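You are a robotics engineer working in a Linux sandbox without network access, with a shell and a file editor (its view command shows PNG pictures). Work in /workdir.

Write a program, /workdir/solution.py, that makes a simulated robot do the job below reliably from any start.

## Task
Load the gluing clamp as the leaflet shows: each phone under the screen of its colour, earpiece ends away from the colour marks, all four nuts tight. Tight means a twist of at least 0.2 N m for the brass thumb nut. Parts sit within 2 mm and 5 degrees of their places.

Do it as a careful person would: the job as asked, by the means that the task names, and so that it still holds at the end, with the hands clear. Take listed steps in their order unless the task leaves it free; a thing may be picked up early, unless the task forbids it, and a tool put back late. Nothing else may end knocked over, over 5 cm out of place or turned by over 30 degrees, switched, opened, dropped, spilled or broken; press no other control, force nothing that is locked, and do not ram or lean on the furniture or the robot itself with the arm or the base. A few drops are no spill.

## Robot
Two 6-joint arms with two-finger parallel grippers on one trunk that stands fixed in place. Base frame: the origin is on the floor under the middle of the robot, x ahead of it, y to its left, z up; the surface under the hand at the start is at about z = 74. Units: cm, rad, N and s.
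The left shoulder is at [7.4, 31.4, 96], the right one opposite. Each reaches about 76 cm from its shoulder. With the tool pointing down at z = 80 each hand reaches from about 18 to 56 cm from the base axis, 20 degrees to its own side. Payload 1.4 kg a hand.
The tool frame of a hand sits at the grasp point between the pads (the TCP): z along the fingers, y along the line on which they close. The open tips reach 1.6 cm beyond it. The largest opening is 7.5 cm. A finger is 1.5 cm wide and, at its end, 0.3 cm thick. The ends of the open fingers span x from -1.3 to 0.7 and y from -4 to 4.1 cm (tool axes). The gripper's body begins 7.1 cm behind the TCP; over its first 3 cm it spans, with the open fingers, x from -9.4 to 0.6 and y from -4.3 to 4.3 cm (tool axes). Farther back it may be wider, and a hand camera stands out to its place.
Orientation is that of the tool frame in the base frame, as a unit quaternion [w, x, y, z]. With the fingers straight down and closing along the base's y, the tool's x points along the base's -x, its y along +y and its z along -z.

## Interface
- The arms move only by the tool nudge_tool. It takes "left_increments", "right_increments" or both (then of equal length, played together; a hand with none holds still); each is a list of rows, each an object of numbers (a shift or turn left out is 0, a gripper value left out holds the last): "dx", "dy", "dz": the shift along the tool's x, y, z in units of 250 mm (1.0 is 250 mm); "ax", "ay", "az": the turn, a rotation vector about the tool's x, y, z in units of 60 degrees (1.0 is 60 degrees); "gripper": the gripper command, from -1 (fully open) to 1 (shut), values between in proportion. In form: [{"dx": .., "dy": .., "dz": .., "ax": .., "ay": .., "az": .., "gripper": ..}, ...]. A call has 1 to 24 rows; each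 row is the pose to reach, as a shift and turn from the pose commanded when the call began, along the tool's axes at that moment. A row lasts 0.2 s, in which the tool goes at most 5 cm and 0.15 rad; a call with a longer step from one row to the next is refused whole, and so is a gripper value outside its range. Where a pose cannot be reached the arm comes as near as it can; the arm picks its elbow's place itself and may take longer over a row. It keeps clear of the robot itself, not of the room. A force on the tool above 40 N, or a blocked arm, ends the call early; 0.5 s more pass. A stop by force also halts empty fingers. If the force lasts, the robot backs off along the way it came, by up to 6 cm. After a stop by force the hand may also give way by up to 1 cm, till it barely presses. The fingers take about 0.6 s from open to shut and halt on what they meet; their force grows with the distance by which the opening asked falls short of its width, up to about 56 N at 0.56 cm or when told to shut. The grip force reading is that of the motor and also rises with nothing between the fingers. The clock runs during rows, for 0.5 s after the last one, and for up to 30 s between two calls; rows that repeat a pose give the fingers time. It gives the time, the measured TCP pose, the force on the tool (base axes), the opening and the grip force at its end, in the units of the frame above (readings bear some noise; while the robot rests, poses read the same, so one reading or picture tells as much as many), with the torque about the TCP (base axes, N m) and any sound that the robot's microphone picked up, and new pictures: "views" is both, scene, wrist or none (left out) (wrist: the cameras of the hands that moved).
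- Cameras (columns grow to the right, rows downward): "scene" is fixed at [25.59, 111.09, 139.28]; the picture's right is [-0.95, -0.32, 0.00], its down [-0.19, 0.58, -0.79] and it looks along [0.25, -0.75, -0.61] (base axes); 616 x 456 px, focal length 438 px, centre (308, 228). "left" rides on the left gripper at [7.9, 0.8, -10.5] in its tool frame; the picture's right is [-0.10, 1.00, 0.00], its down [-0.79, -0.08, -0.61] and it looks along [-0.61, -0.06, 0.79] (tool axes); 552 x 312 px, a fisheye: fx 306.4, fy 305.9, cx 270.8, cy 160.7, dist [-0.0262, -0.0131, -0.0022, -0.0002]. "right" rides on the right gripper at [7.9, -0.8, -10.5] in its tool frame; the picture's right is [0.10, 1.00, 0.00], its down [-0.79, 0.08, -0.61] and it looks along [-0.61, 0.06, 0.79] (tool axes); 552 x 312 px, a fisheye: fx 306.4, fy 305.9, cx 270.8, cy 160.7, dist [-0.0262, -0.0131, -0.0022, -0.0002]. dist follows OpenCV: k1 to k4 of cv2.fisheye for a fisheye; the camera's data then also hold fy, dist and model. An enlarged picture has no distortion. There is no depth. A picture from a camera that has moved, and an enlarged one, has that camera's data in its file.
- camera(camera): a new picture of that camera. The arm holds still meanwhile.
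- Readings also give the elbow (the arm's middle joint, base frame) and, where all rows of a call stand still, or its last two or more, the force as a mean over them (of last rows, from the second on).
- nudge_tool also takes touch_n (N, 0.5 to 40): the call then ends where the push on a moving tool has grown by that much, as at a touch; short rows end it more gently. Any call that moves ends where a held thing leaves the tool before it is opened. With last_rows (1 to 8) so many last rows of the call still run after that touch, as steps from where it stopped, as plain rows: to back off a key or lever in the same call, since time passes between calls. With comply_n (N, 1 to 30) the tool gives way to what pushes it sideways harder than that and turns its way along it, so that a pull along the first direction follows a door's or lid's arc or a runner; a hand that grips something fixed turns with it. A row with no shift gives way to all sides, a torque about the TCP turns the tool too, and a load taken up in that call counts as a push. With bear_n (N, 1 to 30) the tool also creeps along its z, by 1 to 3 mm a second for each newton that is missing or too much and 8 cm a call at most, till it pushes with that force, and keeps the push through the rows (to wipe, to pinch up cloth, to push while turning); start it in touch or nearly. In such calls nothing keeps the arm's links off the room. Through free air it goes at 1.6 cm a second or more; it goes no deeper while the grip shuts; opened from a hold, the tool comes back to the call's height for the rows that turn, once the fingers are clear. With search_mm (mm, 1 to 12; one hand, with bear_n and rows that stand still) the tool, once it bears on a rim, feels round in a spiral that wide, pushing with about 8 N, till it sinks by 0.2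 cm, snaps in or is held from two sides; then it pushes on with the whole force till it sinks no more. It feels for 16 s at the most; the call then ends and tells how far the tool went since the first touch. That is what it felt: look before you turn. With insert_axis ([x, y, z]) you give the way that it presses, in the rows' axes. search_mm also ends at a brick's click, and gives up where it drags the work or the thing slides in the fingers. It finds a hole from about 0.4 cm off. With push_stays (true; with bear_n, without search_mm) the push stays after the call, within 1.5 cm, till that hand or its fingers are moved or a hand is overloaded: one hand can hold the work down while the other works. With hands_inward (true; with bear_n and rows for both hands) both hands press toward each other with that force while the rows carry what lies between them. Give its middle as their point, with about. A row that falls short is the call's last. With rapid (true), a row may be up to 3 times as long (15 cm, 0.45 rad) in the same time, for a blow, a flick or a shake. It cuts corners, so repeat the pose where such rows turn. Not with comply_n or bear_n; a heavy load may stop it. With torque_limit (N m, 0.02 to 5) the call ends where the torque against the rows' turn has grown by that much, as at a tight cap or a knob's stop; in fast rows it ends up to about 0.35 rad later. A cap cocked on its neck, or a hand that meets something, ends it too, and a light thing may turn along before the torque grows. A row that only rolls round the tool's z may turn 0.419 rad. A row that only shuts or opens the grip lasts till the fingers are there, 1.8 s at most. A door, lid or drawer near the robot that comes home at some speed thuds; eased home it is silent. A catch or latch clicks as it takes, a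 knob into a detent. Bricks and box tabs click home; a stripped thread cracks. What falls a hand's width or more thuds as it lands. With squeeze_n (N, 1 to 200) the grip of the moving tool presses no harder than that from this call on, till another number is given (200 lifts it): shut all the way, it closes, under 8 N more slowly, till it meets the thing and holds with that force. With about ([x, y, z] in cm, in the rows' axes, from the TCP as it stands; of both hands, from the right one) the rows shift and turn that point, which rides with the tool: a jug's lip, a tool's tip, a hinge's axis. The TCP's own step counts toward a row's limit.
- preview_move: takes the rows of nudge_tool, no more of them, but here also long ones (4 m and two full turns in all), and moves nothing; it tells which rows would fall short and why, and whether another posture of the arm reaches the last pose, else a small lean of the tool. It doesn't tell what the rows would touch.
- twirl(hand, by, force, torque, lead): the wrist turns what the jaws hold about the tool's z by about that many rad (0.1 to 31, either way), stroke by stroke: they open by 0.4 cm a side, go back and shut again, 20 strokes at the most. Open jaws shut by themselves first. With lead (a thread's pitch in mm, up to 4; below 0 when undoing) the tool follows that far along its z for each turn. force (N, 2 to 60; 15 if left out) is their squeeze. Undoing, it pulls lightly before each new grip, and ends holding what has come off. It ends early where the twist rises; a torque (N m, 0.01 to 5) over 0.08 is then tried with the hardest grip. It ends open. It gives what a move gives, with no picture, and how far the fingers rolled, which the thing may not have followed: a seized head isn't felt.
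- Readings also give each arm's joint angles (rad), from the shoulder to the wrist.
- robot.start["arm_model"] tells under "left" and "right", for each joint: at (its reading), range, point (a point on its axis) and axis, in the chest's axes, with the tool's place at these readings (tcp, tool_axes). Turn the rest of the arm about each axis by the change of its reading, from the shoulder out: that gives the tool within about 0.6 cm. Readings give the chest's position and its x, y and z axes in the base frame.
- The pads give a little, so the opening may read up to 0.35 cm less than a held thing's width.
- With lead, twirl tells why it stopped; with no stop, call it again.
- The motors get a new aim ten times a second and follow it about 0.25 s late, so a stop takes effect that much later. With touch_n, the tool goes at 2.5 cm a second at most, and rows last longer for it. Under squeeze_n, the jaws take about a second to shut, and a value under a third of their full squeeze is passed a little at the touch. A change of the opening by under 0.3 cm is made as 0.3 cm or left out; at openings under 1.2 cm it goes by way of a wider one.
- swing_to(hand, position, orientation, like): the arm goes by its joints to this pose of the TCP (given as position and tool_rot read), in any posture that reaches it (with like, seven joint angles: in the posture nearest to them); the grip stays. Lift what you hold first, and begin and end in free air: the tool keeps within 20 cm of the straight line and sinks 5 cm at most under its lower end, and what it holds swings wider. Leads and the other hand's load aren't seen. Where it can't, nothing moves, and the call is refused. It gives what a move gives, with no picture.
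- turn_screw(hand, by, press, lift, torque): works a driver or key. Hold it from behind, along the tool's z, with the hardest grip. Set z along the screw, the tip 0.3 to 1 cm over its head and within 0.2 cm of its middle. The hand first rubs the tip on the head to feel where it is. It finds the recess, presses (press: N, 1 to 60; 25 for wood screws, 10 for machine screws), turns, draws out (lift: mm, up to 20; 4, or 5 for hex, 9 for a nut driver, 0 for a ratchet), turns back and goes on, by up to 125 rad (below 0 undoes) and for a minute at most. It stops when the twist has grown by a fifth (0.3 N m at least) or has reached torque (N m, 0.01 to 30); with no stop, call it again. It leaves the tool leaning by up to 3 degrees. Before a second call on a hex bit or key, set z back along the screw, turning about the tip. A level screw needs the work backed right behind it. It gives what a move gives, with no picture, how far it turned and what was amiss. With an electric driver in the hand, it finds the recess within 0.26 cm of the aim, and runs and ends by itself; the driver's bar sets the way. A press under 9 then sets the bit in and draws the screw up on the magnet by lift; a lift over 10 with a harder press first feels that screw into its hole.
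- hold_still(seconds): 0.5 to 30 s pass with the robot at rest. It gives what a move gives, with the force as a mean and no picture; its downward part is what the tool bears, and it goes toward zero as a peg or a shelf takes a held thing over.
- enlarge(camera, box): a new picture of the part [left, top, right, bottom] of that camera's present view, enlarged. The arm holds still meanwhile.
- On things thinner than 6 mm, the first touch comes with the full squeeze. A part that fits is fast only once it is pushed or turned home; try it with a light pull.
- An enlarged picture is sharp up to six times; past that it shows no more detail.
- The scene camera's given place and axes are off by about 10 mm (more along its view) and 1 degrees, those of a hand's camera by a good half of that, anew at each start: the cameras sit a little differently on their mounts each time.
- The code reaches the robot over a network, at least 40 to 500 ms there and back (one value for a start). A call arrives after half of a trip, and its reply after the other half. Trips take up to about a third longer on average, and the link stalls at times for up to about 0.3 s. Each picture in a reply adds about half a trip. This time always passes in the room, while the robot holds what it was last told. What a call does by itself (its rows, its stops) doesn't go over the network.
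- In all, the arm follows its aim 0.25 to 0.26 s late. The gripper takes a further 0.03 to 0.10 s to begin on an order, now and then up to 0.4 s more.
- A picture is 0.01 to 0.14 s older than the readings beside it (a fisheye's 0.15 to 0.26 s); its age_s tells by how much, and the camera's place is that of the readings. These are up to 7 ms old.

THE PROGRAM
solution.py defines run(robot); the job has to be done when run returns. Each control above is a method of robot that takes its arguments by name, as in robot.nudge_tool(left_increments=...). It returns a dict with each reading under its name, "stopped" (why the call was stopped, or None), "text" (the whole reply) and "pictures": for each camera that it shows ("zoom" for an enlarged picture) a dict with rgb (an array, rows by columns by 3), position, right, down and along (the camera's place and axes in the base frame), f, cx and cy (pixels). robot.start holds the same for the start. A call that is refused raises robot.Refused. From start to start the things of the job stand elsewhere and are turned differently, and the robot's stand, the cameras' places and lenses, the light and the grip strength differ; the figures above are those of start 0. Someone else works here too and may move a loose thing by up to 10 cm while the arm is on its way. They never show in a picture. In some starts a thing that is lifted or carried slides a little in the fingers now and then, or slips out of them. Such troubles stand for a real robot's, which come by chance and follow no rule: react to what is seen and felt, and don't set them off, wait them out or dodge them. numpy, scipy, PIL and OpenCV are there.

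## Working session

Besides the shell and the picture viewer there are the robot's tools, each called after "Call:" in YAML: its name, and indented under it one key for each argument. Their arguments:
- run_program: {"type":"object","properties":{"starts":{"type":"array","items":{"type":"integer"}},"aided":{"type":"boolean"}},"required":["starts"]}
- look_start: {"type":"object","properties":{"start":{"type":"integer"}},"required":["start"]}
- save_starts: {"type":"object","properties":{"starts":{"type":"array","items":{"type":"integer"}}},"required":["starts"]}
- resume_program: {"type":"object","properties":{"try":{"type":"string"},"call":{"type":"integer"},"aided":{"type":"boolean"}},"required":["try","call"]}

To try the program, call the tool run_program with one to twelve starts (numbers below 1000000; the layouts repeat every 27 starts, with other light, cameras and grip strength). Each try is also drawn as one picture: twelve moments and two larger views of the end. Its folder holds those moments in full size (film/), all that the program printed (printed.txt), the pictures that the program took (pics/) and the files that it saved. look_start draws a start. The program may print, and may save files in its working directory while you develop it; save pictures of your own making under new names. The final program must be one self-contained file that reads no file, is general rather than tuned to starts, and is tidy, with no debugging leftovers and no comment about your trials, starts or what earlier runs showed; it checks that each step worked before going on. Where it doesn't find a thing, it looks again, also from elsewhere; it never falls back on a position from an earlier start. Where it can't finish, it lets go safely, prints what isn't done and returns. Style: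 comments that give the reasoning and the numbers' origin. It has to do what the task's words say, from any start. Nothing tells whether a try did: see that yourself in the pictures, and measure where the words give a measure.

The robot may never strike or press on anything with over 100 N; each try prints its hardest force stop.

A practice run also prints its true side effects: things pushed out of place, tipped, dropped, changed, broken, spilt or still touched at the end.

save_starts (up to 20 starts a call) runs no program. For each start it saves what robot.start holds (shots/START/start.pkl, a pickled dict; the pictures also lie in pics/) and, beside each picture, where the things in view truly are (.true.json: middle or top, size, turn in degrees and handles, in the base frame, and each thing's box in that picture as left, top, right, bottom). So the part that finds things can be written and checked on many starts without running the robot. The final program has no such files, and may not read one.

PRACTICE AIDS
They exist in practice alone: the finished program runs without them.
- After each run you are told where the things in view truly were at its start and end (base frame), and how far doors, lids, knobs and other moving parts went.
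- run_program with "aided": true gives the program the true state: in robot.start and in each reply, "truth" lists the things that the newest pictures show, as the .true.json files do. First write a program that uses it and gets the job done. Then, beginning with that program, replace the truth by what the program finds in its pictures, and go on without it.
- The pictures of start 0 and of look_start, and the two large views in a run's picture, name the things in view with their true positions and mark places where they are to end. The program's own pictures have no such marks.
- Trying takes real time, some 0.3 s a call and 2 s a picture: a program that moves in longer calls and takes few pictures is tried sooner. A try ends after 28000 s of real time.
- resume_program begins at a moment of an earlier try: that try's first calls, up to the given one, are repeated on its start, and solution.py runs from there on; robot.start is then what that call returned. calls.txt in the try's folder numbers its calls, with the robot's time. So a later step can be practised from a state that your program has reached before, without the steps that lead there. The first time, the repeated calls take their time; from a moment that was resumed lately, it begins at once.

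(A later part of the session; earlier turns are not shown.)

View /workdir/tmp/a.png

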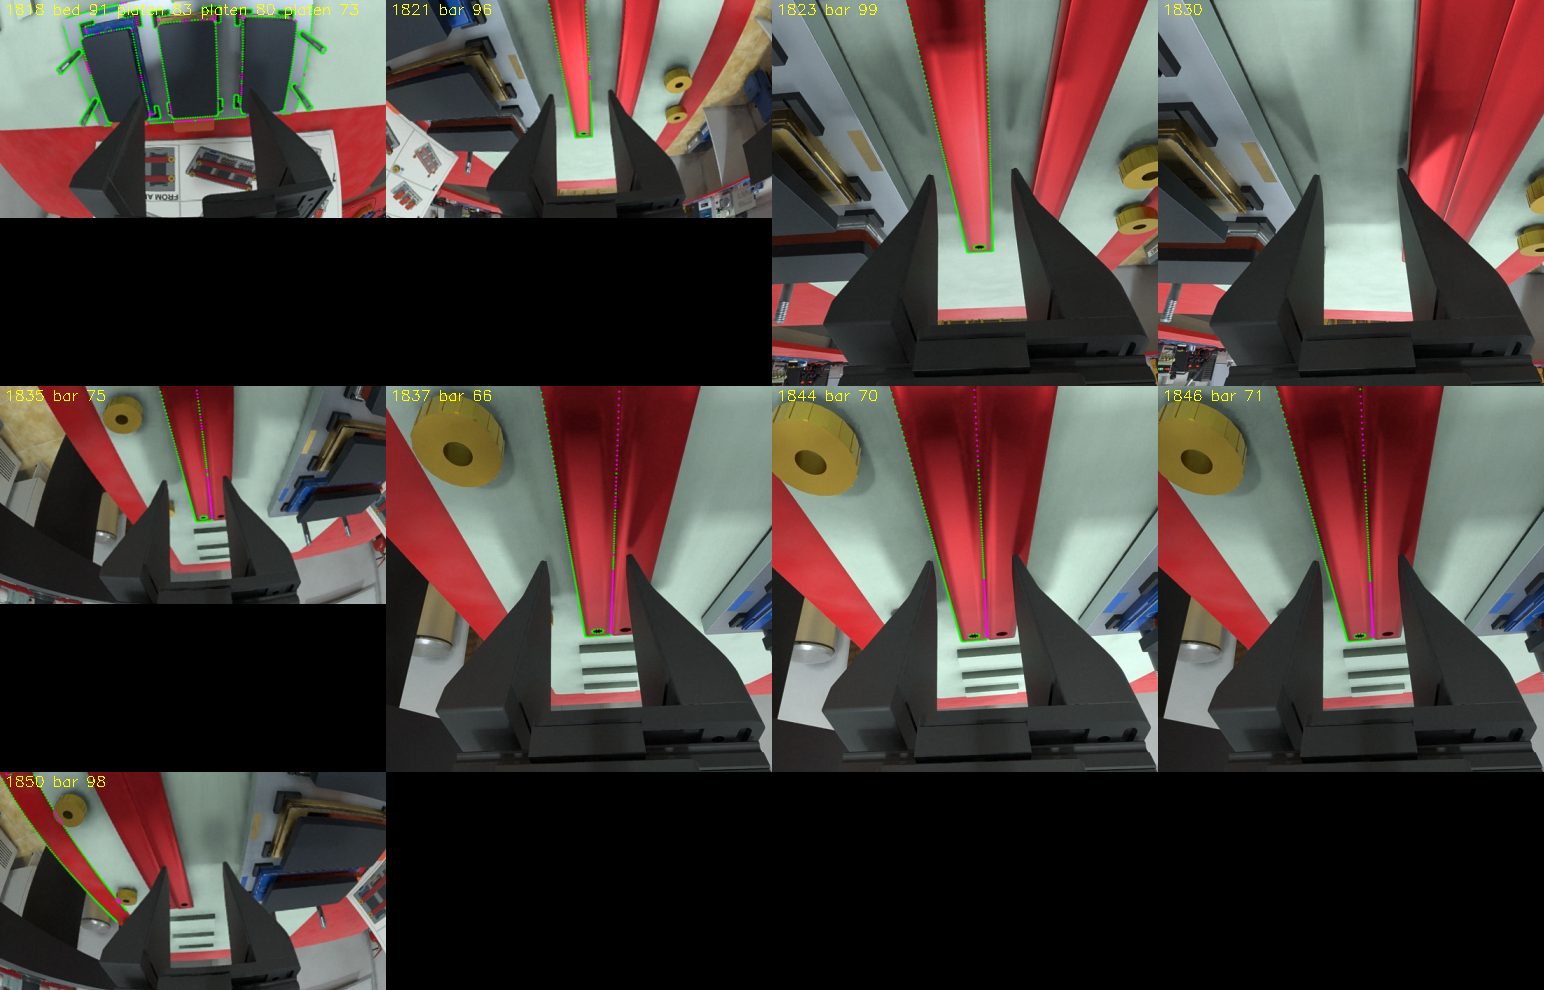

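```bash
cd /workdir && cat > tools/raw.py <<'E'
"usage: raw.py RUN a b : raw calls"
import sys,pickle,glob,numpy as np
np.set_printoptions(suppress=True,precision=2,linewidth=200)
L=pickle.load(open(glob.glob(f'/workdir/runs/{sys.argv[1]}*/log.pkl')[0],'rb'))
for i in range(int(sys.argv[2]),min(len(L),int(sys.argv[3])+1)):
    n,k,r,p=L[i]; side='right' if 'right_increments' in k or k.get('hand')=='right' else 'left'
    rows=k.get(side+'_increments',[])
    print(i,n,len(rows),{a:b for a,b in k.items() if 'increments' not in a},'t',r.get('time_s'),r.get(side+'_position'),r.get(side+'_joint angles'),'F',r.get(side+'_ft_force'),'M',r.get(side+'_moment'),'op',r.get(side+'_opening'),r.get(side+'_grip_force'),r.get('stopped') or '',{a:b for a,b in r.items() if not a.startswith(('left_','right_','chest')) and a not in('time_s','stopped','real')})
    if len(sys.argv)>4:
        for w in rows: print('     ',np.array([w.get(x,0) for x in('dx','dy','dz')])*25,np.array([w.get(x,0) for x in('ax','ay','az')])*60,w.get('gripper',''))
E
python3 tools/raw.py 015_start0 1820 1843 v | cut -c1-330 | grep -v '^ ' ; python3 tools/raw.py 015_start0 1824 1829 v | cut -c1-200
```

```text
1820 nudge_tool 1 {} t 3357.4 [39.58, 30.6, 79.91] [0.035, 0.414, 0.0, 2.073, 0.627, 1.93, 1.695] F [-0.5, -0.6, 1.9] M [-0.03, 0.06, -0.01] op 3.74 0.1  {"left joints allow a turn about the tool's z of": [4.014, -0.175]}
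1821 camera 0 {'camera': 'left'} t None None None F None M None op None None  {'taken': ''}
1822 nudge_tool 6 {} t 3359.8 [39.69, 32.13, 77.62] [-0.005, 0.471, 0.0, 2.105, 0.518, 1.943, 1.646] F [0.5, -0.3, 1.3] M [-0.01, 0.02, 0.04] op 3.74 0.1  {"left joints allow a turn about the tool's z of": [3.84, -0.349]}
1823 enlarge 0 {'camera': 'left', 'box': [115, 0, 427, 312]} t None None None F None M None op None None  {'1.40 times; it has an f, cx and cy of its own': ''}
1824 nudge_tool 11 {} t 3363.0 [39.17, 32.09, 77.35] [-0.002, 0.464, 0.0, 2.131, 0.496, 1.946, 1.635] F [-1.1, -1.0, -1.3] M [0.02, -0.02, -0.02] op 3.74 0.1  {"left joints allow a turn about the tool's z of": [3.84, -0.349]}
1825 nudge_tool 11 {} t 3365.9 [39.19, 32.08, 77.3] [-0.002, 0.457, 0.0, 2.147, 0.475, 1.948, 1.641] F [-2.5, 0.2, -0.3] M [0.03, -0.06, 0.03] op 3.74 0.0  {"left joints allow a turn about the tool's z of": [3.84, -0.349]}
1826 nudge_tool 11 {} t 3368.8 [39.4, 32.1, 77.33] [-0.002, 0.454, 0.0, 2.152, 0.459, 1.95, 1.641] F [-1.9, 0.7, -0.6] M [0.02, -0.01, -0.01] op 3.74 0.1  {"left joints allow a turn about the tool's z of": [3.84, -0.349]}
1827 nudge_tool 3 {} t 3370.0 [38.94, 32.06, 77.32] [0.0, 0.454, 0.0, 2.152, 0.482, 1.95, 1.651] F [-1.5, 0.3, 0.0] M [-0.02, 0.05, -0.01] op 3.74 0.2  {"left joints allow a turn about the tool's z of": [3.84, -0.349]}
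1828 nudge_tool 11 {} t 3373.1 [40.08, 32.19, 77.37] [0.0, 0.45, 0.0, 2.164, 0.417, 1.955, 1.651] F [0.6, 0.7, -0.2] M [-0.01, -0.11, 0.0] op 3.74 0.0  {"left joints allow a turn about the tool's z of": [3.84, -0.349]}
1829 nudge_tool 6 {} t 3374.9 [40.14, 32.19, 76.6] [0.0, 0.475, 0.0, 2.164, 0.393, 1.955, 1.653] F [-0.8, -0.3, 3.2] M [0.0, 0.05, 0.01] op 3.74 0.0  {"left joints allow a turn about the tool's z of": [3.84, -0.349]}
1830 enlarge 0 {'camera': 'left', 'box': [115, 0, 427, 312]} t None None None F None M None op None None  {'1.40 times; it has an f, cx and cy of its own': ''}
1831 nudge_tool 1 {'squeeze_n': 200} t 3376.3 [40.6, 32.18, 76.7] [0.0, 0.476, 0.0, 2.159, 0.382, 1.955, 1.655] F [-0.4, 0.2, 3.3] M [-0.03, 0.07, 0.0] op 4.91 0.0  {"left joints allow a turn about the tool's z of": [3.84, -0.349]}
1832 nudge_tool 11 {} t 3379.2 [40.55, 32.08, 86.27] [0.002, 0.248, 0.0, 2.019, 0.749, 1.955, 1.656] F [0.6, -0.3, -2.1] M [-0.05, -0.03, -0.05] op 4.95 0.0  {"left joints allow a turn about the tool's z of": [3.84, -0.349]}
1833 nudge_tool 24 {} t 3384.7 [36.63, 30.23, 85.54] [-0.03, 0.333, 0.0, 1.934, 0.82, 1.421, -0.436] F [2.9, 0.5, 0.0] M [0.06, 0.05, 0.01] op 3.86 0.1  {"left joints allow a turn about the tool's z of": [1.571, -2.618]}
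1834 nudge_tool 20 {} t 3389.4 [34.28, 30.1, 80.07] [-0.11, 0.278, 0.0, 2.272, 0.59, 1.136, -1.613] F [-0.8, -0.8, 1.8] M [0.07, 0.06, 0.02] op 3.86 0.0  {"left joints allow a turn about the tool's z of": [0.349, -3.84]}
1835 camera 0 {'camera': 'left'} t None None None F None M None op None None  {'taken': ''}
1836 nudge_tool 7 {} t 3392.0 [33.82, 27.6, 77.58] [-0.026, 0.321, 0.0, 2.353, 0.408, 1.131, -1.468] F [0.0, 0.9, 1.2] M [0.02, 0.01, -0.01] op 3.86 0.1  {"left joints allow a turn about the tool's z of": [0.524, -3.665]}
1837 enlarge 0 {'camera': 'left', 'box': [115, 0, 427, 312]} t None None None F None M None op None None  {'1.40 times; it has an f, cx and cy of its own': ''}
1838 nudge_tool 11 {} t 3395.3 [33.93, 27.52, 77.59] [-0.023, 0.319, 0.0, 2.354, 0.401, 1.131, -1.466] F [-0.7, 0.2, -0.7] M [0.02, -0.05, 0.01] op 3.86 0.1  {"left joints allow a turn about the tool's z of": [0.524, -3.665]}
1839 nudge_tool 11 {} t 3398.2 [34.27, 27.51, 77.63] [-0.021, 0.319, 0.0, 2.354, 0.387, 1.133, -1.466] F [0.6, 0.0, -1.3] M [0.02, -0.01, 0.01] op 3.86 0.0  {"left joints allow a turn about the tool's z of": [0.524, -3.665]}
1840 nudge_tool 11 {} t 3401.0 [34.57, 27.51, 77.64] [-0.021, 0.319, 0.0, 2.354, 0.374, 1.133, -1.466] F [-0.5, 0.6, 0.0] M [-0.01, -0.05, -0.03] op 3.86 0.1  {"left joints allow a turn about the tool's z of": [0.524, -3.665]}
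1841 nudge_tool 11 {} t 3403.9 [34.71, 27.53, 77.67] [-0.023, 0.319, 0.0, 2.354, 0.37, 1.133, -1.466] F [0.7, 1.2, -1.1] M [0.0, -0.04, -0.03] op 3.86 0.1  {"left joints allow a turn about the tool's z of": [0.524, -3.665]}
1842 nudge_tool 11 {} t 3406.8 [35.02, 27.54, 77.7] [-0.021, 0.319, 0.0, 2.354, 0.356, 1.133, -1.466] F [0.2, 0.6, -0.6] M [0.03, -0.09, 0.04] op 3.86 0.1  {"left joints allow a turn about the tool's z of": [0.524, -3.665]}
1843 nudge_tool 6 {} t 3408.7 [34.61, 27.5, 77.13] [-0.021, 0.344, 0.0, 2.347, 0.367, 1.134, -1.466] F [-4.7, 2.6, 12.6] M [0.03, -0.25, 0.02] op 3.82 0.1  {"left joints allow a turn about the tool's z of": [0.524, -3.665]}
1824 nudge_tool 11 {} t 3363.0 [39.17, 32.09, 77.35] [-0.002, 0.464, 0.0, 2.131, 0.496, 1.946, 1.635] F [-1.1, -1.0, -1.3] M [0.02, -0.02, -0.02] op 3.74 0.1  {"left joints allow a turn about the tool
      [ 0.13 -3.31 -0.45] [ 7.22  0.63 -3.05] 
      [ 0.09 -6.57 -1.32] [14.46  1.3  -6.07] 
      [-0.11 -9.71 -2.59] [21.7   2.   -9.06] 
      [ -0.47 -12.68  -4.26] [ 28.94   2.72 -12.03] 
      [ -0.99 -15.41  -6.29] [ 36.2    3.47 -14.97] 
      [ -0.44 -12.75  -4.53] [ 29.18   3.01 -12.15] 
      [-0.03 -9.87 -3.1 ] [22.16  2.54 -9.33] 
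      [ 0.21 -6.83 -2.03] [15.14  2.07 -6.5 ] 
      [ 0.29 -3.67 -1.33] [ 8.12  1.6  -3.68] 
      [ 0.21 -0.44 -1.03] [ 1.1   1.12 -0.85] 
      [ 0.21 -0.44 -1.03] [ 1.1   1.12 -0.85] 
1825 nudge_tool 11 {} t 3365.9 [39.19, 32.08, 77.3] [-0.002, 0.457, 0.0, 2.147, 0.475, 1.948, 1.641] F [-2.5, 0.2, -0.3] M [0.03, -0.06, 0.03] op 3.74 0.0  {"left joints allow a turn about the tool's 
      [ 0.18 -3.06 -0.17] [ 6.75  0.49 -3.06] 
      [ 0.22 -6.07 -0.72] [13.5   1.04 -6.12] 
      [ 0.11 -8.98 -1.63] [20.24  1.66 -9.17] 
      [ -0.13 -11.75  -2.88] [ 26.98   2.34 -12.22] 
      [ -0.52 -14.33  -4.46] [ 33.72   3.09 -15.27] 
      [ -0.08 -11.67  -2.83] [ 26.98   2.31 -12.08] 
      [ 0.22 -8.82 -1.52] [20.23  1.6  -8.88] 
      [ 0.37 -5.82 -0.56] [13.49  0.96 -5.68] 
      [ 0.37 -2.73  0.03] [ 6.74  0.38 -2.46] 
      [0.21 0.41 0.25] [-0.02 -0.13  0.75] 
      [0.21 0.41 0.25] [-0.02 -0.13  0.75] 
1826 nudge_tool 11 {} t 3368.8 [39.4, 32.1, 77.33] [-0.002, 0.454, 0.0, 2.152, 0.459, 1.95, 1.641] F [-1.9, 0.7, -0.6] M [0.02, -0.01, -0.01] op 3.74 0.1  {"left joints allow a turn about the tool's z
      [ 0.11 -2.95 -0.2 ] [ 6.5   0.43 -3.08] 
      [ 0.08 -5.87 -0.74] [13.    0.92 -6.15] 
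      [-0.09 -8.69 -1.62] [19.49  1.47 -9.23] 
      [ -0.39 -11.38  -2.82] [ 25.98   2.08 -12.29] 
      [ -0.83 -13.9   -4.32] [ 32.47   2.75 -15.34] 
      [ -0.4  -11.38  -2.84] [ 26.12   2.09 -12.41] 
      [-0.1  -8.68 -1.64] [19.76  1.48 -9.46] 
      [ 0.07 -5.86 -0.76] [13.4   0.92 -6.5 ] 
      [ 0.11 -2.96 -0.19] [ 7.05  0.41 -3.54] 
      [ 0.01 -0.01  0.05] [ 0.68 -0.05 -0.57] 
      [ 0.01 -0.01  0.05] [ 0.68 -0.05 -0.57] 
1827 nudge_tool 3 {} t 3370.0 [38.94, 32.06, 77.32] [0.0, 0.454, 0.0, 2.152, 0.482, 1.95, 1.651] F [-1.5, 0.3, 0.0] M [-0.02, 0.05, -0.01] op 3.74 0.2  {"left joints allow a turn about the tool's z of
      [-0.14  1.31 -0.01] [-2.98 -0.38 -1.16] 
      [-0.01 -0.22 -0.  ] [ 0.73 -0.06 -0.27] 
      [-0.01 -0.22 -0.  ] [ 0.73 -0.06 -0.27] 
1828 nudge_tool 11 {} t 3373.1 [40.08, 32.19, 77.37] [0.0, 0.45, 0.0, 2.164, 0.417, 1.955, 1.651] F [0.6, 0.7, -0.2] M [-0.01, -0.11, 0.0] op 3.74 0.0  {"left joints allow a turn about the tool's z of
      [ 0.13 -2.87 -0.2 ] [ 6.23  0.45 -2.58] 
      [ 0.14 -5.71 -0.71] [12.47  0.9  -5.17] 
      [ 0.03 -8.47 -1.53] [18.7   1.38 -7.75] 
      [ -0.21 -11.11  -2.64] [ 24.93   1.87 -10.33] 
      [ -0.57 -13.61  -4.03] [ 31.17   2.37 -12.91] 
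      [ -0.19 -11.03  -2.61] [ 24.71   1.88 -10.34] 
      [ 0.06 -8.29 -1.48] [18.25  1.39 -7.76] 
      [ 0.18 -5.43 -0.67] [11.8   0.9  -5.18] 
      [ 0.16 -2.49 -0.19] [ 5.34  0.4  -2.61] 
      [ 0.    0.47 -0.04] [-1.11 -0.09 -0.03] 
      [ 0.    0.47 -0.04] [-1.11 -0.09 -0.03] 
1829 nudge_tool 6 {} t 3374.9 [40.14, 32.19, 76.6] [0.0, 0.475, 0.0, 2.164, 0.393, 1.955, 1.653] F [-0.8, -0.3, 3.2] M [0.0, 0.05, 0.01] op 3.74 0.0  {"left joints allow a turn about the tool's z of":
      [ 0.28 -0.51  0.9 ] [ 1.46 -0.19 -0.62] 
      [ 0.39 -0.24  1.23] [ 0.83 -0.24 -0.36] 
      [ 0.47 -0.04  1.48] [ 0.36 -0.28 -0.17] 
      [0.56 0.16 1.72] [-0.11 -0.32  0.02] 
      [0.56 0.16 1.72] [-0.11 -0.32  0.02] 
      [0.56 0.16 1.72] [-0.11 -0.32  0.02] 
```

```bash
cd /workdir && awk -F'[][ ]' '$2>=378 && $2<=440' runs/015_start0/notes.txt | grep -v 'spot?' | cut -c1-200
```

```text
[378 719] stock 
[378 719] CKPT 378 screen
[378 719] PLAN gold screen [36.23 -8.42 75.21] to [0.00 0.00 0.92] cost 0.08 hold [-1.15  0.00  1.50] 0.00 roll 0.19
[379 726] go right [0.73 0.15 1.79 1.20 1.60 0.00] miss [ 0.34  0.10  0.03 -0.18 -0.27  0.42] [-0.12 -0.24 -0.06]
[381 733] go left [0.85 1.09 0.83 1.16 1.53 0.94] miss [ 0.11 -0.53  0.81 -0.37 -0.50  0.21] [-0.24 -0.10  0.12]
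[382 733]   spot gold screen 1.00 0.92 1.00 233 [-0.55 -0.52  0.41 -0.01  0.00 -0.00]
[383 736] go left [0.85 1.16 0.82 1.10 1.52 0.94] miss [-0.03 -0.20 -0.42  0.33  0.13  0.23] [ 0.14 -0.08  0.33]
[384 736]   spot gold screen 0.92 0.95 0.99 279 [ 0.25  0.28  0.02  0.01 -0.00  0.01]
[385 737] pulse [ 0.00  0.00  0.00 -0.56  1.04  0.00] [ 0.13  0.16  0.21 -0.94  0.88  0.03]
[386 739] pulse [-0.00  0.00 -0.00  0.38  0.00  0.00] [ 0.01  0.02 -0.11  0.23 -0.00  0.12]
[387 741] lower 0.79 2.65 [-0.14  0.18 -0.63  0.01  0.01  0.00] [0.3, -0.1, 1.6]
[388 741]   spot gold screen 0.91 0.96 0.99 294 [-0.07 -0.08 -0.00 -0.00  0.00 -0.00]
[389 743] lower 0.30 2.28 [-0.20  0.19 -0.56  0.01  0.01  0.00] [-0.6, 1.6, -0.3]
[390 743]   spot gold screen 0.91 0.96 0.99 299 [-0.06  0.01  0.04  0.00  0.00  0.00]
[390 743] before grip 180.00 [-0.10 -0.00 -0.32  0.01 -0.01 -0.00]
[392 746] gripped 5.50 14.20 [-0.10  0.10 -0.29  0.02 -0.01 -0.00]
[393 748] go left [0.85 1.15 0.78 1.16 1.54 0.94] miss [ 0.07  0.08  0.81 -0.56 -0.01 -0.01] [-0.16  0.10 -0.40]
[394 748]   held 0.92 0.97 274 [ 0.06  0.01  0.11  0.00 -0.00 -0.00] [0.01 0.00 0.01]
[394 748] carry at 78.88
[396 756] go left [-0.01  0.96  1.13  1.00  1.55  0.08] miss [-0.03  0.06 -0.48  0.12  0.70 -0.01] [0.19 0.23 0.13]
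[397 756]   held 0.85 0.92 254 [-0.01  0.00  0.01  0.00  0.00 -0.00] [0.01 0.00 0.02]
[397 756]   bed 0.86 183 [-0.07  0.24 -0.02  0.00  0.00  0.00] [0.00 0.01 0.01]
[397 756] miss [ 0.25 -0.01  2.45  0.56 -0.50 -0.10]
[398 758] go left [-0.02  0.99  1.15  0.95  1.55  0.07] miss [ 0.14  0.20  0.08  0.34 -0.02  0.01] [-0.25 -0.11 -0.14]
[399 758]   held 0.87 0.92 260 [ 0.00 -0.00 -0.01 -0.00  0.00 -0.00] [0.01 0.00 0.02]
[399 758]   bed 0.84 235 [ 0.03  0.02 -0.04 -0.00 -0.00  0.00] [0.00 0.01 0.01]
[399 758] miss [-0.31 -0.13  0.47 -0.13  0.75 -0.22]
[400 759] pulse [ 0.00  0.00  0.00 -1.13  0.47  0.00] [ 0.20 -0.10 -0.08 -0.56  0.27  0.16]
[401 760] pulse [-0.00  0.00  0.00 -0.57  0.21  0.00] [ 0.09 -0.02  0.00 -0.22  0.01 -0.00]
[402 762] pulse [-0.00  0.00  0.00 -0.35  0.20  0.00] [ 0.07 -0.02  0.08 -0.02  0.02 -0.00]
[403 763] pulse [-0.00  0.00 -0.00 -0.33  0.18  0.00] [-0.08  0.02 -0.08  0.02 -0.01  0.00]
[404 764] pulse [-0.00  0.00  0.00 -0.35  0.20  0.00] [-0.02 -0.00 -0.01 -0.01  0.01 -0.00]
[405 764]   held 0.88 0.92 262 [-0.00  0.00  0.00  0.00  0.00  0.00] [0.01 0.00 0.02]
[405 764]   bed 0.85 214 [ 0.07 -0.20  0.11  0.00 -0.00 -0.00] [0.00 0.01 0.01]
[405 764] miss [ 0.05 -0.09  0.42  0.01 -0.06 -0.20]
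[406 766] pulse [ 0.00  0.00  0.00 -0.31  0.34  0.00] [-0.00 -0.06  0.08 -0.07  0.15  0.03]
[407 767] pulse [ 0.00  0.00 -0.00 -0.23  0.18  0.00] [ 0.00  0.00 -0.01 -0.01 -0.00  0.00]
[408 768] pulse [ 0.00  0.00 -0.00 -0.23  0.18  0.00] [-0.00 -0.01 -0.00  0.00 -0.00 -0.00]
[409 770] pulse [ 0.00  0.00 -0.00 -0.23  0.18  0.00] [-0.01 -0.04  0.10 -0.10  0.12 -0.00]
[410 771] pulse [ 0.00  0.00 -0.00 -0.13  0.00  0.00] [ 0.02  0.01 -0.00 -0.01 -0.01  0.00]
[411 771]   held 0.86 0.92 256 [ 0.00 -0.00 -0.01 -0.00 -0.00  0.00] [0.01 0.00 0.01]
[411 771]   bed 0.84 218 [-0.00  0.01 -0.01 -0.00  0.00  0.00] [0.00 0.01 0.01]
[411 771] miss [ 0.09 -0.06  0.43  0.11 -0.19 -0.20]
[412 772] pulse [ 0.00  0.00  0.00 -0.22  0.23  0.00] [-0.01 -0.08  0.16 -0.10  0.15  0.03]
[413 774] pulse [ 0.00  0.00 -0.00 -0.12  0.00  0.00] [-0.07 -0.01 -0.00  0.00 -0.02  0.00]
[414 775] pulse [ 0.00  0.00 -0.00 -0.12  0.00  0.00] [ 0.06  0.02 -0.09  0.01  0.02 -0.01]
[415 776] pulse [ 0.00  0.00 -0.00 -0.14  0.00  0.00] [ 0.02  0.01  0.00 -0.06 -0.01  0.00]
[416 776]   held 0.87 0.92 258 [ 0.00 -0.00 -0.01  0.00 -0.00  0.00] [0.01 0.00 0.01]
[416 776]   bed 0.85 217 [-0.01  0.01  0.00  0.00 -0.00  0.00] [0.00 0.01 0.01]
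[416 776] miss [ 0.16 -0.04  0.43  0.20 -0.33 -0.19]
[417 778] pulse [ 0.00  0.00  0.00 -0.00  0.17  0.00] [ 0.09 -0.08  0.15 -0.01  0.15  0.03]
[418 778]   held 0.86 0.92 257 [ 0.00 -0.00 -0.00  0.00 -0.00 -0.00] [0.01 0.00 0.01]
[418 778]   bed 0.84 212 [-0.04 -0.06 -0.01  0.00  0.00 -0.00] [0.00 0.01 0.01]
[418 778] miss [ 0.16 -0.02  0.43  0.29 -0.33 -0.21]
[419 780] lower 0.43 2.27 [-0.03  0.06 -0.14  0.00  0.00  0.00] [-3.2, 0.3, 3.3]
[421 781]   held 0.87 0.92 259 [ 0.00 -0.00 -0.00  0.00 -0.00 -0.00] [0.01 0.00 0.01]
[421 781]   bed 0.86 212 [ 0.03  0.05  0.01 -0.00 -0.00  0.00] [0.00 0.01 0.01]
[421 781] miss [ 0.17 -0.03  0.43  0.30 -0.34 -0.22]
[422 783] go left [-0.01  0.98  1.15  0.95  1.55  0.07] miss [-0.04 -0.04  0.44 -0.27  0.19 -0.02] [-0.13  0.08 -0.14]
[423 783]   held 0.86 0.92 257 [-0.00  0.00  0.00 -0.00 -0.00  0.00] [0.01 0.00 0.01]
[423 783]   bed 0.84 226 [-0.02  0.11 -0.08 -0.00  0.00  0.00] [0.00 0.01 0.01]
[423 783] miss [-0.11 -0.05  0.54  0.13  0.11 -0.18]
[424 785] pulse [ 0.00  0.00  0.00 -0.75  0.20  0.00] [ 0.19 -0.09  0.05 -0.85  0.54  0.02]
[425 786] pulse [-0.00  0.00 -0.00  0.10 -0.34  0.00] [ 0.10  0.03 -0.05  0.11 -0.28 -0.00]
[426 786]   held 0.81 0.92 241 [-0.00  0.00  0.01  0.00  0.00 -0.00] [0.01 0.01 0.01]
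[426 786]   bed 0.83 174 [ 0.05 -0.12  0.08  0.00 -0.00 -0.00] [0.00 0.01 0.01]
[426 786] miss [ 0.19 -0.07  0.50  0.11 -0.54 -0.20]
[427 788] pulse [ 0.00  0.00  0.00 -0.00  0.27  0.00] [ 0.07 -0.11  0.19 -0.05  0.59  0.05]
[428 789] pulse [-0.00  0.00 -0.00 -0.00 -0.32  0.00] [ 0.00  0.00  0.02  0.02 -0.40  0.00]
[429 789]   held 0.79 0.92 236 [ 0.01 -0.00 -0.01  0.00 -0.00  0.00] [0.01 0.01 0.01]
[429 789]   bed 0.82 182 [-0.04 -0.03  0.00 -0.00  0.00 -0.00] [0.00 0.01 0.01]
[429 789] miss [ 0.19 -0.04  0.49  0.24 -0.56 -0.19]
[430 791] pulse [ 0.00  0.00  0.00 -0.00  0.16  0.00] [ 0.09 -0.11  0.15 -0.13  0.81  0.03]
[431 792] pulse [-0.00  0.00 -0.00  0.00 -0.65  0.00] [-0.05  0.02  0.02  0.01 -0.63  0.00]
[432 792]   held 0.81 0.92 240 [-0.00  0.00  0.00  0.00  0.00 -0.00] [0.01 0.01 0.01]
[432 792]   bed 0.83 189 [ 0.01 -0.01 -0.01  0.00 -0.00 -0.00] [0.00 0.01 0.01]
[432 792] miss [ 0.19 -0.03  0.48  0.30 -0.56 -0.21]
[433 794] pulse [ 0.00  0.00  0.00 -0.00  0.13  0.00] [ 0.01 -0.05  0.07 -0.05  0.61  0.02]
[434 795] pulse [-0.00  0.00 -0.00 -0.00 -0.48  0.00] [-0.00 -0.04  0.05  0.01 -0.40 -0.00]
[435 795]   held 0.78 0.92 232 [-0.00  0.00  0.00 -0.00  0.00 -0.00] [0.01 0.01 0.01]
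[435 795]   bed 0.82 187 [ 0.00  0.03  0.00  0.00 -0.00  0.00] [0.00 0.01 0.01]
[435 795] miss [ 0.18 -0.01  0.48  0.34 -0.54 -0.23]
[436 797] lower 0.48 2.34 [-0.05  0.03 -0.15  0.00  0.00  0.00] [-0.4, -1.2, 3.5]
[438 798]   held 0.82 0.92 244 [ 0.00 -0.00 -0.00 -0.00  0.00 -0.00] [0.01 0.00 0.01]
[438 798]   bed 0.78 201 [ 0.00  0.05 -0.00 -0.00 -0.00  0.00] [0.00 0.01 0.01]
[438 798] miss [ 0.17 -0.01  0.44  0.34 -0.46 -0.24]
[439 800] go left [-0.02  0.98  1.15  0.95  1.55  0.07] miss [-0.06 -0.06 -0.05  0.02 -0.07 -0.04] [0.03 0.03 0.06]
[440 800]   held 0.88 0.93 262 [ 0.00 -0.00  0.00 -0.00 -0.00  0.00] [0.01 0.00 0.01]
[440 800]   bed 0.82 194 [-0.00  0.12 -0.09 -0.00  0.00  0.00] [0.00 0.01 0.01]
[440 800] miss [ 0.04 -0.11  0.77 -0.03 -0.16 -0.19]
```

```bash
cd /workdir && awk -F'[][ ]' '$2>=1173 && $2<=1245' runs/015_start0/notes.txt | grep -v 'spot?' | cut -c1-200
```

```text
[1173 2268] go left [-0.20  0.82  1.24  0.90  1.52 -0.12] miss [ 0.04 -0.09  0.48 -0.47  0.10  0.08] [-0.03 -0.02 -0.13]
[1173 2268] CKPT 1173 platen
[1173 2268] PLAN platen [59.13 -4.01 74.72] to [0.00 0.00 2.52] cost 1.90 hold [ 1.82 -0.00  0.69] 39.00 roll 0.11
[1175 2275] go left [0.64 1.12 0.94 0.43 1.86 0.51] miss [ 0.14  0.58 -1.00  0.61  0.36  0.24] [ 0.04 -0.10 -0.09]
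[1176 2275]   spot platen 0.99 0.85 1.00 143 [-0.42 -0.23  0.26 -0.01 -0.01 -0.01]
[1177 2277] go left [0.63 1.21 0.85 0.42 1.85 0.50] miss [ 0.02  0.40 -1.55  0.10  0.01  0.01] [ 0.45 -0.37  0.50]
[1178 2277]   spot platen 0.99 0.85 0.97 192 [ 0.19  0.37  0.02 -0.00 -0.00  0.00]
[1179 2279] pulse [ 0.00  0.00  0.00 -0.00  1.41 -0.63] [ 0.14  0.04 -0.23  0.11  0.99 -0.47]
[1180 2280] pulse [-0.00  0.00  0.00 -0.00  0.42 -0.00] [ 0.02  0.02 -0.10  0.06  0.22  0.00]
[1181 2281] pulse [-0.00  0.00  0.00 -0.28  0.00 -0.00] [ 0.04  0.02 -0.05 -0.57  0.05  0.00]
[1182 2282] pulse [-0.00  0.00  0.00  0.30  0.00 -0.00] [-0.05 -0.02  0.00  0.53 -0.04 -0.00]
[1183 2284] pulse [-0.00  0.00  0.00 -0.23  0.00 -0.00] [ 0.04 -0.11 -0.79  0.47  0.05  0.00]
[1184 2286] lower 2.71 4.31 [-0.56  0.38 -2.27  0.02  0.03 -0.00] [-0.9, 0.4, 1.7]
[1185 2286]   spot platen 1.00 0.83 0.95 195 [-0.11 -0.17 -0.05  0.00  0.00 -0.00]
[1186 2288] lower 0.47 2.32 [-0.02  0.12 -0.32  0.00  0.00  0.00] [-2.0, 1.7, 1.8]
[1187 2288]   spot platen 0.99 0.80 0.94 194 [ 0.04  0.07  0.02 -0.00  0.00  0.00]
[1187 2288] before grip 141.00 [ 0.05 -0.21  0.19  0.02  0.00 -0.00]
[1189 2291] gripped 5.46 16.40 [ 0.10 -0.22  0.32  0.03 -0.00 -0.00]
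[1190 2293] go left [0.64 1.21 0.78 0.50 1.87 0.49] miss [ 0.00  1.67 -0.34  0.71  0.00 -0.11] [-0.52  0.40 -1.63]
[1191 2293]   held 0.88 0.82 149 [ 0.05  0.00  0.16  0.01 -0.00 -0.00] [0.02 0.01 0.01]
[1191 2293] carry at 80.54
[1193 2302] go left [-0.01  0.43  2.12 -0.12  1.55  0.06] miss [0.41 0.21 0.38 0.33 0.20 0.22] [-0.43 -0.27 -0.40]
[1194 2302]   held 0.79 0.10 134 [ 0.02 -0.00 -0.00 -0.00 -0.00 -0.00] [0.02 0.01 0.01]
[1194 2302]   bed 0.77 141 [ 0.04 -0.07  0.06 -0.00 -0.00  0.00] [0.01 0.01 0.01]
[1194 2302] miss [-0.46 -0.21  1.87 -0.01  1.12 -0.26]
[1195 2304] go left [-0.01  0.47  2.13 -0.19  1.55  0.06] miss [-0.04  0.24  0.05  1.57  0.06 -0.04] [-0.70  0.05 -0.49]
[1196 2304]   held 0.90 0.35 153 [-0.04  0.02  0.01 -0.01 -0.01  0.00] [0.02 0.01 0.01]
[1196 2304]   bed 0.80 182 [-0.03  0.22 -0.01 -0.00 -0.00  0.00] [0.01 0.01 0.02]
[1196 2304] miss [-0.73 -0.19  0.14 -0.46  1.53 -0.25]
[1197 2306] pulse [ 0.00  0.00  0.00 -2.58  0.57 -0.00] [ 0.32  0.09 -0.05 -0.06  0.96  0.01]
[1198 2308] pulse [-0.00  0.00  0.00 -2.52 -0.39 -0.00] [ 0.04  0.00 -0.01 -0.00 -0.60 -0.01]
[1199 2309] pulse [-0.00  0.00  0.00 -2.51  0.21 -0.00] [-0.05  0.01  0.01 -0.62  0.49  0.01]
[1200 2310] pulse [-0.00  0.00  0.00 -1.89 -0.28 -0.00] [ 0.08 -0.03  0.05 -0.17 -0.22  0.11]
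[1201 2312] pulse [-0.00  0.00  0.00 -1.72 -0.00 -0.00] [-0.01  0.00  0.02 -0.22 -0.05 -0.00]
[1202 2312]   held 0.72 0.09 123 [-0.03 -0.01  0.00  0.01 -0.00 -0.00] [0.02 0.01 0.01]
[1202 2312]   bed 0.77 166 [-0.02 -0.27  0.04 -0.00  0.00 -0.01] [0.01 0.01 0.01]
[1202 2312] miss [-0.39 -0.08  0.34  0.25  0.47  0.05]
[1203 2314] pulse [ 0.00  0.00  0.00 -1.76  0.19 -0.00] [-0.09  0.11 -0.02  0.02  0.18 -0.04]
[1204 2315] pulse [ 0.00  0.00  0.00 -1.77  0.00 -0.00] [0.11 0.01 0.03 0.59 0.12 0.11]
[1205 2317] pulse [-0.00  0.00 -0.00 -2.36 -0.00 -0.29] [ 0.01  0.04 -0.01 -0.01 -0.00 -0.40]
[1206 2318] pulse [-0.00  0.00  0.00 -2.36 -0.00  0.00] [-0.10  0.00 -0.01 -0.18 -0.12  0.00]
[1207 2320] pulse [ 0.00  0.00  0.00 -2.18  0.00  0.00] [-0.01 -0.02  0.03  0.19  0.00 -0.00]
[1208 2320]   held 0.88 0.37 148 [ 0.01  0.00 -0.00 -0.00  0.00  0.00] [0.02 0.01 0.01]
[1208 2320]   bed 0.82 175 [-0.04  0.08  0.02 -0.00  0.00  0.00] [0.01 0.01 0.02]
[1208 2320] miss [-0.66 -0.04  0.17  0.51  1.19 -0.22]
[1209 2322] pulse [ 0.00  0.00  0.00 -2.39  0.15  0.00] [ 0.01  0.21 -0.05 -0.17  0.31  0.10]
[1210 2324] pulse [-0.00  0.00  0.00 -2.21 -0.17  0.00] [ 0.00  0.03 -0.03  0.04 -0.52  0.00]
[1211 2325] pulse [-0.00  0.00  0.00 -2.26  0.35  0.00] [ 0.11 -0.01  0.00 -0.06  0.63 -0.00]
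[1212 2327] pulse [-0.00  0.00  0.00 -2.20 -0.28  0.00] [-0.06 -0.03  0.01 -0.11 -0.38 -0.01]
[1213 2329] pulse [-0.00  0.00  0.00 -2.09  0.00  0.00] [ 0.03  0.04  0.08 -0.13 -0.01  0.00]
[1214 2329]   held 0.89 0.28 150 [ 0.01  0.00 -0.00 -0.00 -0.00  0.00] [0.02 0.01 0.01]
[1214 2329]   bed 0.81 181 [ 0.04 -0.03 -0.01  0.00 -0.00 -0.00] [0.01 0.01 0.02]
[1214 2329] miss [-0.66 -0.09  0.14  0.24  1.10 -0.34]
[1215 2331] pulse [ 0.00  0.00  0.00 -2.36  0.34  0.00] [ 0.08  0.16  0.00 -0.23  0.53  0.08]
[1216 2332] pulse [-0.00  0.00 -0.00 -2.13 -0.19  0.00] [ 0.02 -0.01  0.06 -0.20 -0.12  0.00]
[1217 2334] pulse [-0.00  0.00 -0.00 -1.93 -0.00  0.00] [-0.04  0.01  0.03  0.07 -0.10 -0.00]
[1218 2336] pulse [-0.00  0.00 -0.00 -2.00  0.00  0.00] [ 0.02  0.01 -0.02 -0.30 -0.01  0.00]
[1219 2337] pulse [-0.00  0.00 -0.00 -1.70  0.00  0.00] [ 0.00  0.01  0.01 -0.28 -0.00 -0.00]
[1220 2337]   held 0.87 0.20 148 [-0.01 -0.00  0.00  0.00  0.00 -0.00] [0.02 0.01 0.01]
[1220 2337]   bed 0.81 169 [-0.01 -0.03 -0.04 -0.00  0.00 -0.00] [0.01 0.01 0.01]
[1220 2337] miss [-0.40 -0.07  0.28  0.41  0.39 -0.24]
[1221 2339] pulse [ 0.00  0.00  0.00 -1.72  0.25  0.00] [ 0.02  0.09  0.06 -0.13  0.27  0.05]
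[1222 2341] pulse [-0.00  0.00 -0.00 -1.60 -0.00  0.00] [-0.08  0.02 -0.00 -0.12 -0.01  0.00]
[1223 2343] pulse [ 0.00  0.00 -0.00 -1.48 -0.00  0.00] [ 0.02 -0.01 -0.02  0.11 -0.01  0.00]
[1224 2345] pulse [ 0.00  0.00 -0.00 -1.59 -0.00  0.00] [-0.03  0.02  0.02  0.12  0.01 -0.00]
[1225 2346] pulse [ 0.00  0.00 -0.00 -1.71 -0.00  0.00] [ 0.02  0.01  0.01 -0.11 -0.01  0.00]
[1226 2346]   held 0.88 0.14 148 [ 0.01 -0.00 -0.00  0.00  0.00  0.00] [0.02 0.01 0.01]
[1226 2346]   bed 0.80 168 [-0.13  0.05 -0.05 -0.00  0.00  0.00] [0.01 0.01 0.02]
[1226 2346] miss [-0.46 -0.05  0.21  0.52  0.59 -0.17]
[1227 2348] lower 0.21 2.21 [-0.07 -0.02 -0.29  0.00  0.00  0.00] [-2.3, 0.6, 3.4]
[1229 2349]   held 0.91 0.39 153 [ 0.01 -0.01  0.02  0.00 -0.02 -0.00] [0.02 0.01 0.01]
[1229 2349]   bed 0.79 173 [ 0.18 -0.04  0.11  0.00 -0.01 -0.00] [0.01 0.01 0.02]
[1229 2349] miss [-0.65 -0.07  0.00  0.69  0.04 -0.28]
[1230 2352] go left [-0.01  0.48  2.11 -0.14  1.55  0.06] miss [ 0.01  0.10  0.51  0.86 -0.08 -0.02] [-0.71 -0.03 -0.48]
[1231 2352]   held 0.88 0.35 150 [-0.01  0.01  0.00 -0.01 -0.00  0.00] [0.02 0.01 0.01]
[1231 2352]   bed 0.81 188 [-0.02  0.21 -0.12 -0.00 -0.00  0.01] [0.01 0.01 0.02]
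[1231 2352] miss [-0.75 -0.28  0.23 -0.40  1.29 -0.48]
[1232 2354] pulse [ 0.00  0.00  0.00 -2.69  0.88 -0.00] [ 0.24  0.05 -0.08  0.16  0.88  0.01]
[1233 2356] pulse [-0.00  0.00  0.00 -2.85 -0.00 -0.00] [0.13 0.01 0.02 0.01 0.11 0.00]
[1234 2357] pulse [-0.00  0.00  0.00 -2.86 -0.00 -0.00] [ 0.06 -0.01  0.04 -0.06  0.09  0.01]
[1235 2359] pulse [-0.00  0.00  0.00 -2.80 -0.20 -0.00] [-0.05  0.03 -0.02  0.02 -0.32 -0.01]
[1236 2361] pulse [-0.00  0.00  0.00 -2.82  0.00 -0.00] [-0.07 -0.01  0.02 -0.02 -0.08  0.00]
[1237 2361]   held 0.87 0.28 148 [-0.00 -0.00 -0.00  0.00 -0.00  0.00] [0.02 0.01 0.01]
[1237 2361]   bed 0.78 186 [-0.01 -0.16  0.08  0.00  0.00 -0.00] [0.01 0.01 0.02]
[1237 2361] miss [-0.78 -0.17  0.16 -0.08  1.35 -0.20]
[1238 2363] pulse [ 0.00  0.00  0.00 -2.70  0.50 -0.00] [-0.01  0.06  0.06 -0.17  0.43  0.00]
[1239 2365] pulse [ 0.00  0.00 -0.00 -2.52  0.00 -0.00] [ 0.09  0.02  0.01 -0.22  0.01 -0.00]
[1240 2366] pulse [-0.00  0.00 -0.00 -2.30  0.00 -0.00] [-0.05  0.00  0.01  0.12 -0.02  0.01]
[1241 2368] pulse [-0.00  0.00 -0.00 -2.42  0.00 -0.00] [-0.02 -0.00 -0.02  0.10  0.01 -0.00]
[1242 2370] pulse [ 0.00  0.00 -0.00 -2.52  0.00 -0.00] [ 0.01  0.00  0.00  0.00 -0.00  0.00]
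[1243 2370]   held 0.88 0.36 150 [-0.00 -0.00  0.00  0.00 -0.00 -0.00] [0.02 0.01 0.01]
[1243 2370]   bed 0.78 179 [ 0.02  0.01  0.02  0.00 -0.00  0.00] [0.01 0.01 0.02]
[1243 2370] miss [-0.81 -0.08  0.14  0.19  1.32 -0.03]
[1244 2372] pulse [ 0.00  0.00  0.00 -2.76  0.22 -0.00] [ 0.02  0.09  0.04 -0.23  0.18  0.01]
[1245 2373] pulse [-0.00  0.00 -0.00 -2.53  0.00 -0.00] [-0.02  0.01  0.00 -0.00  0.01 -0.00]
```

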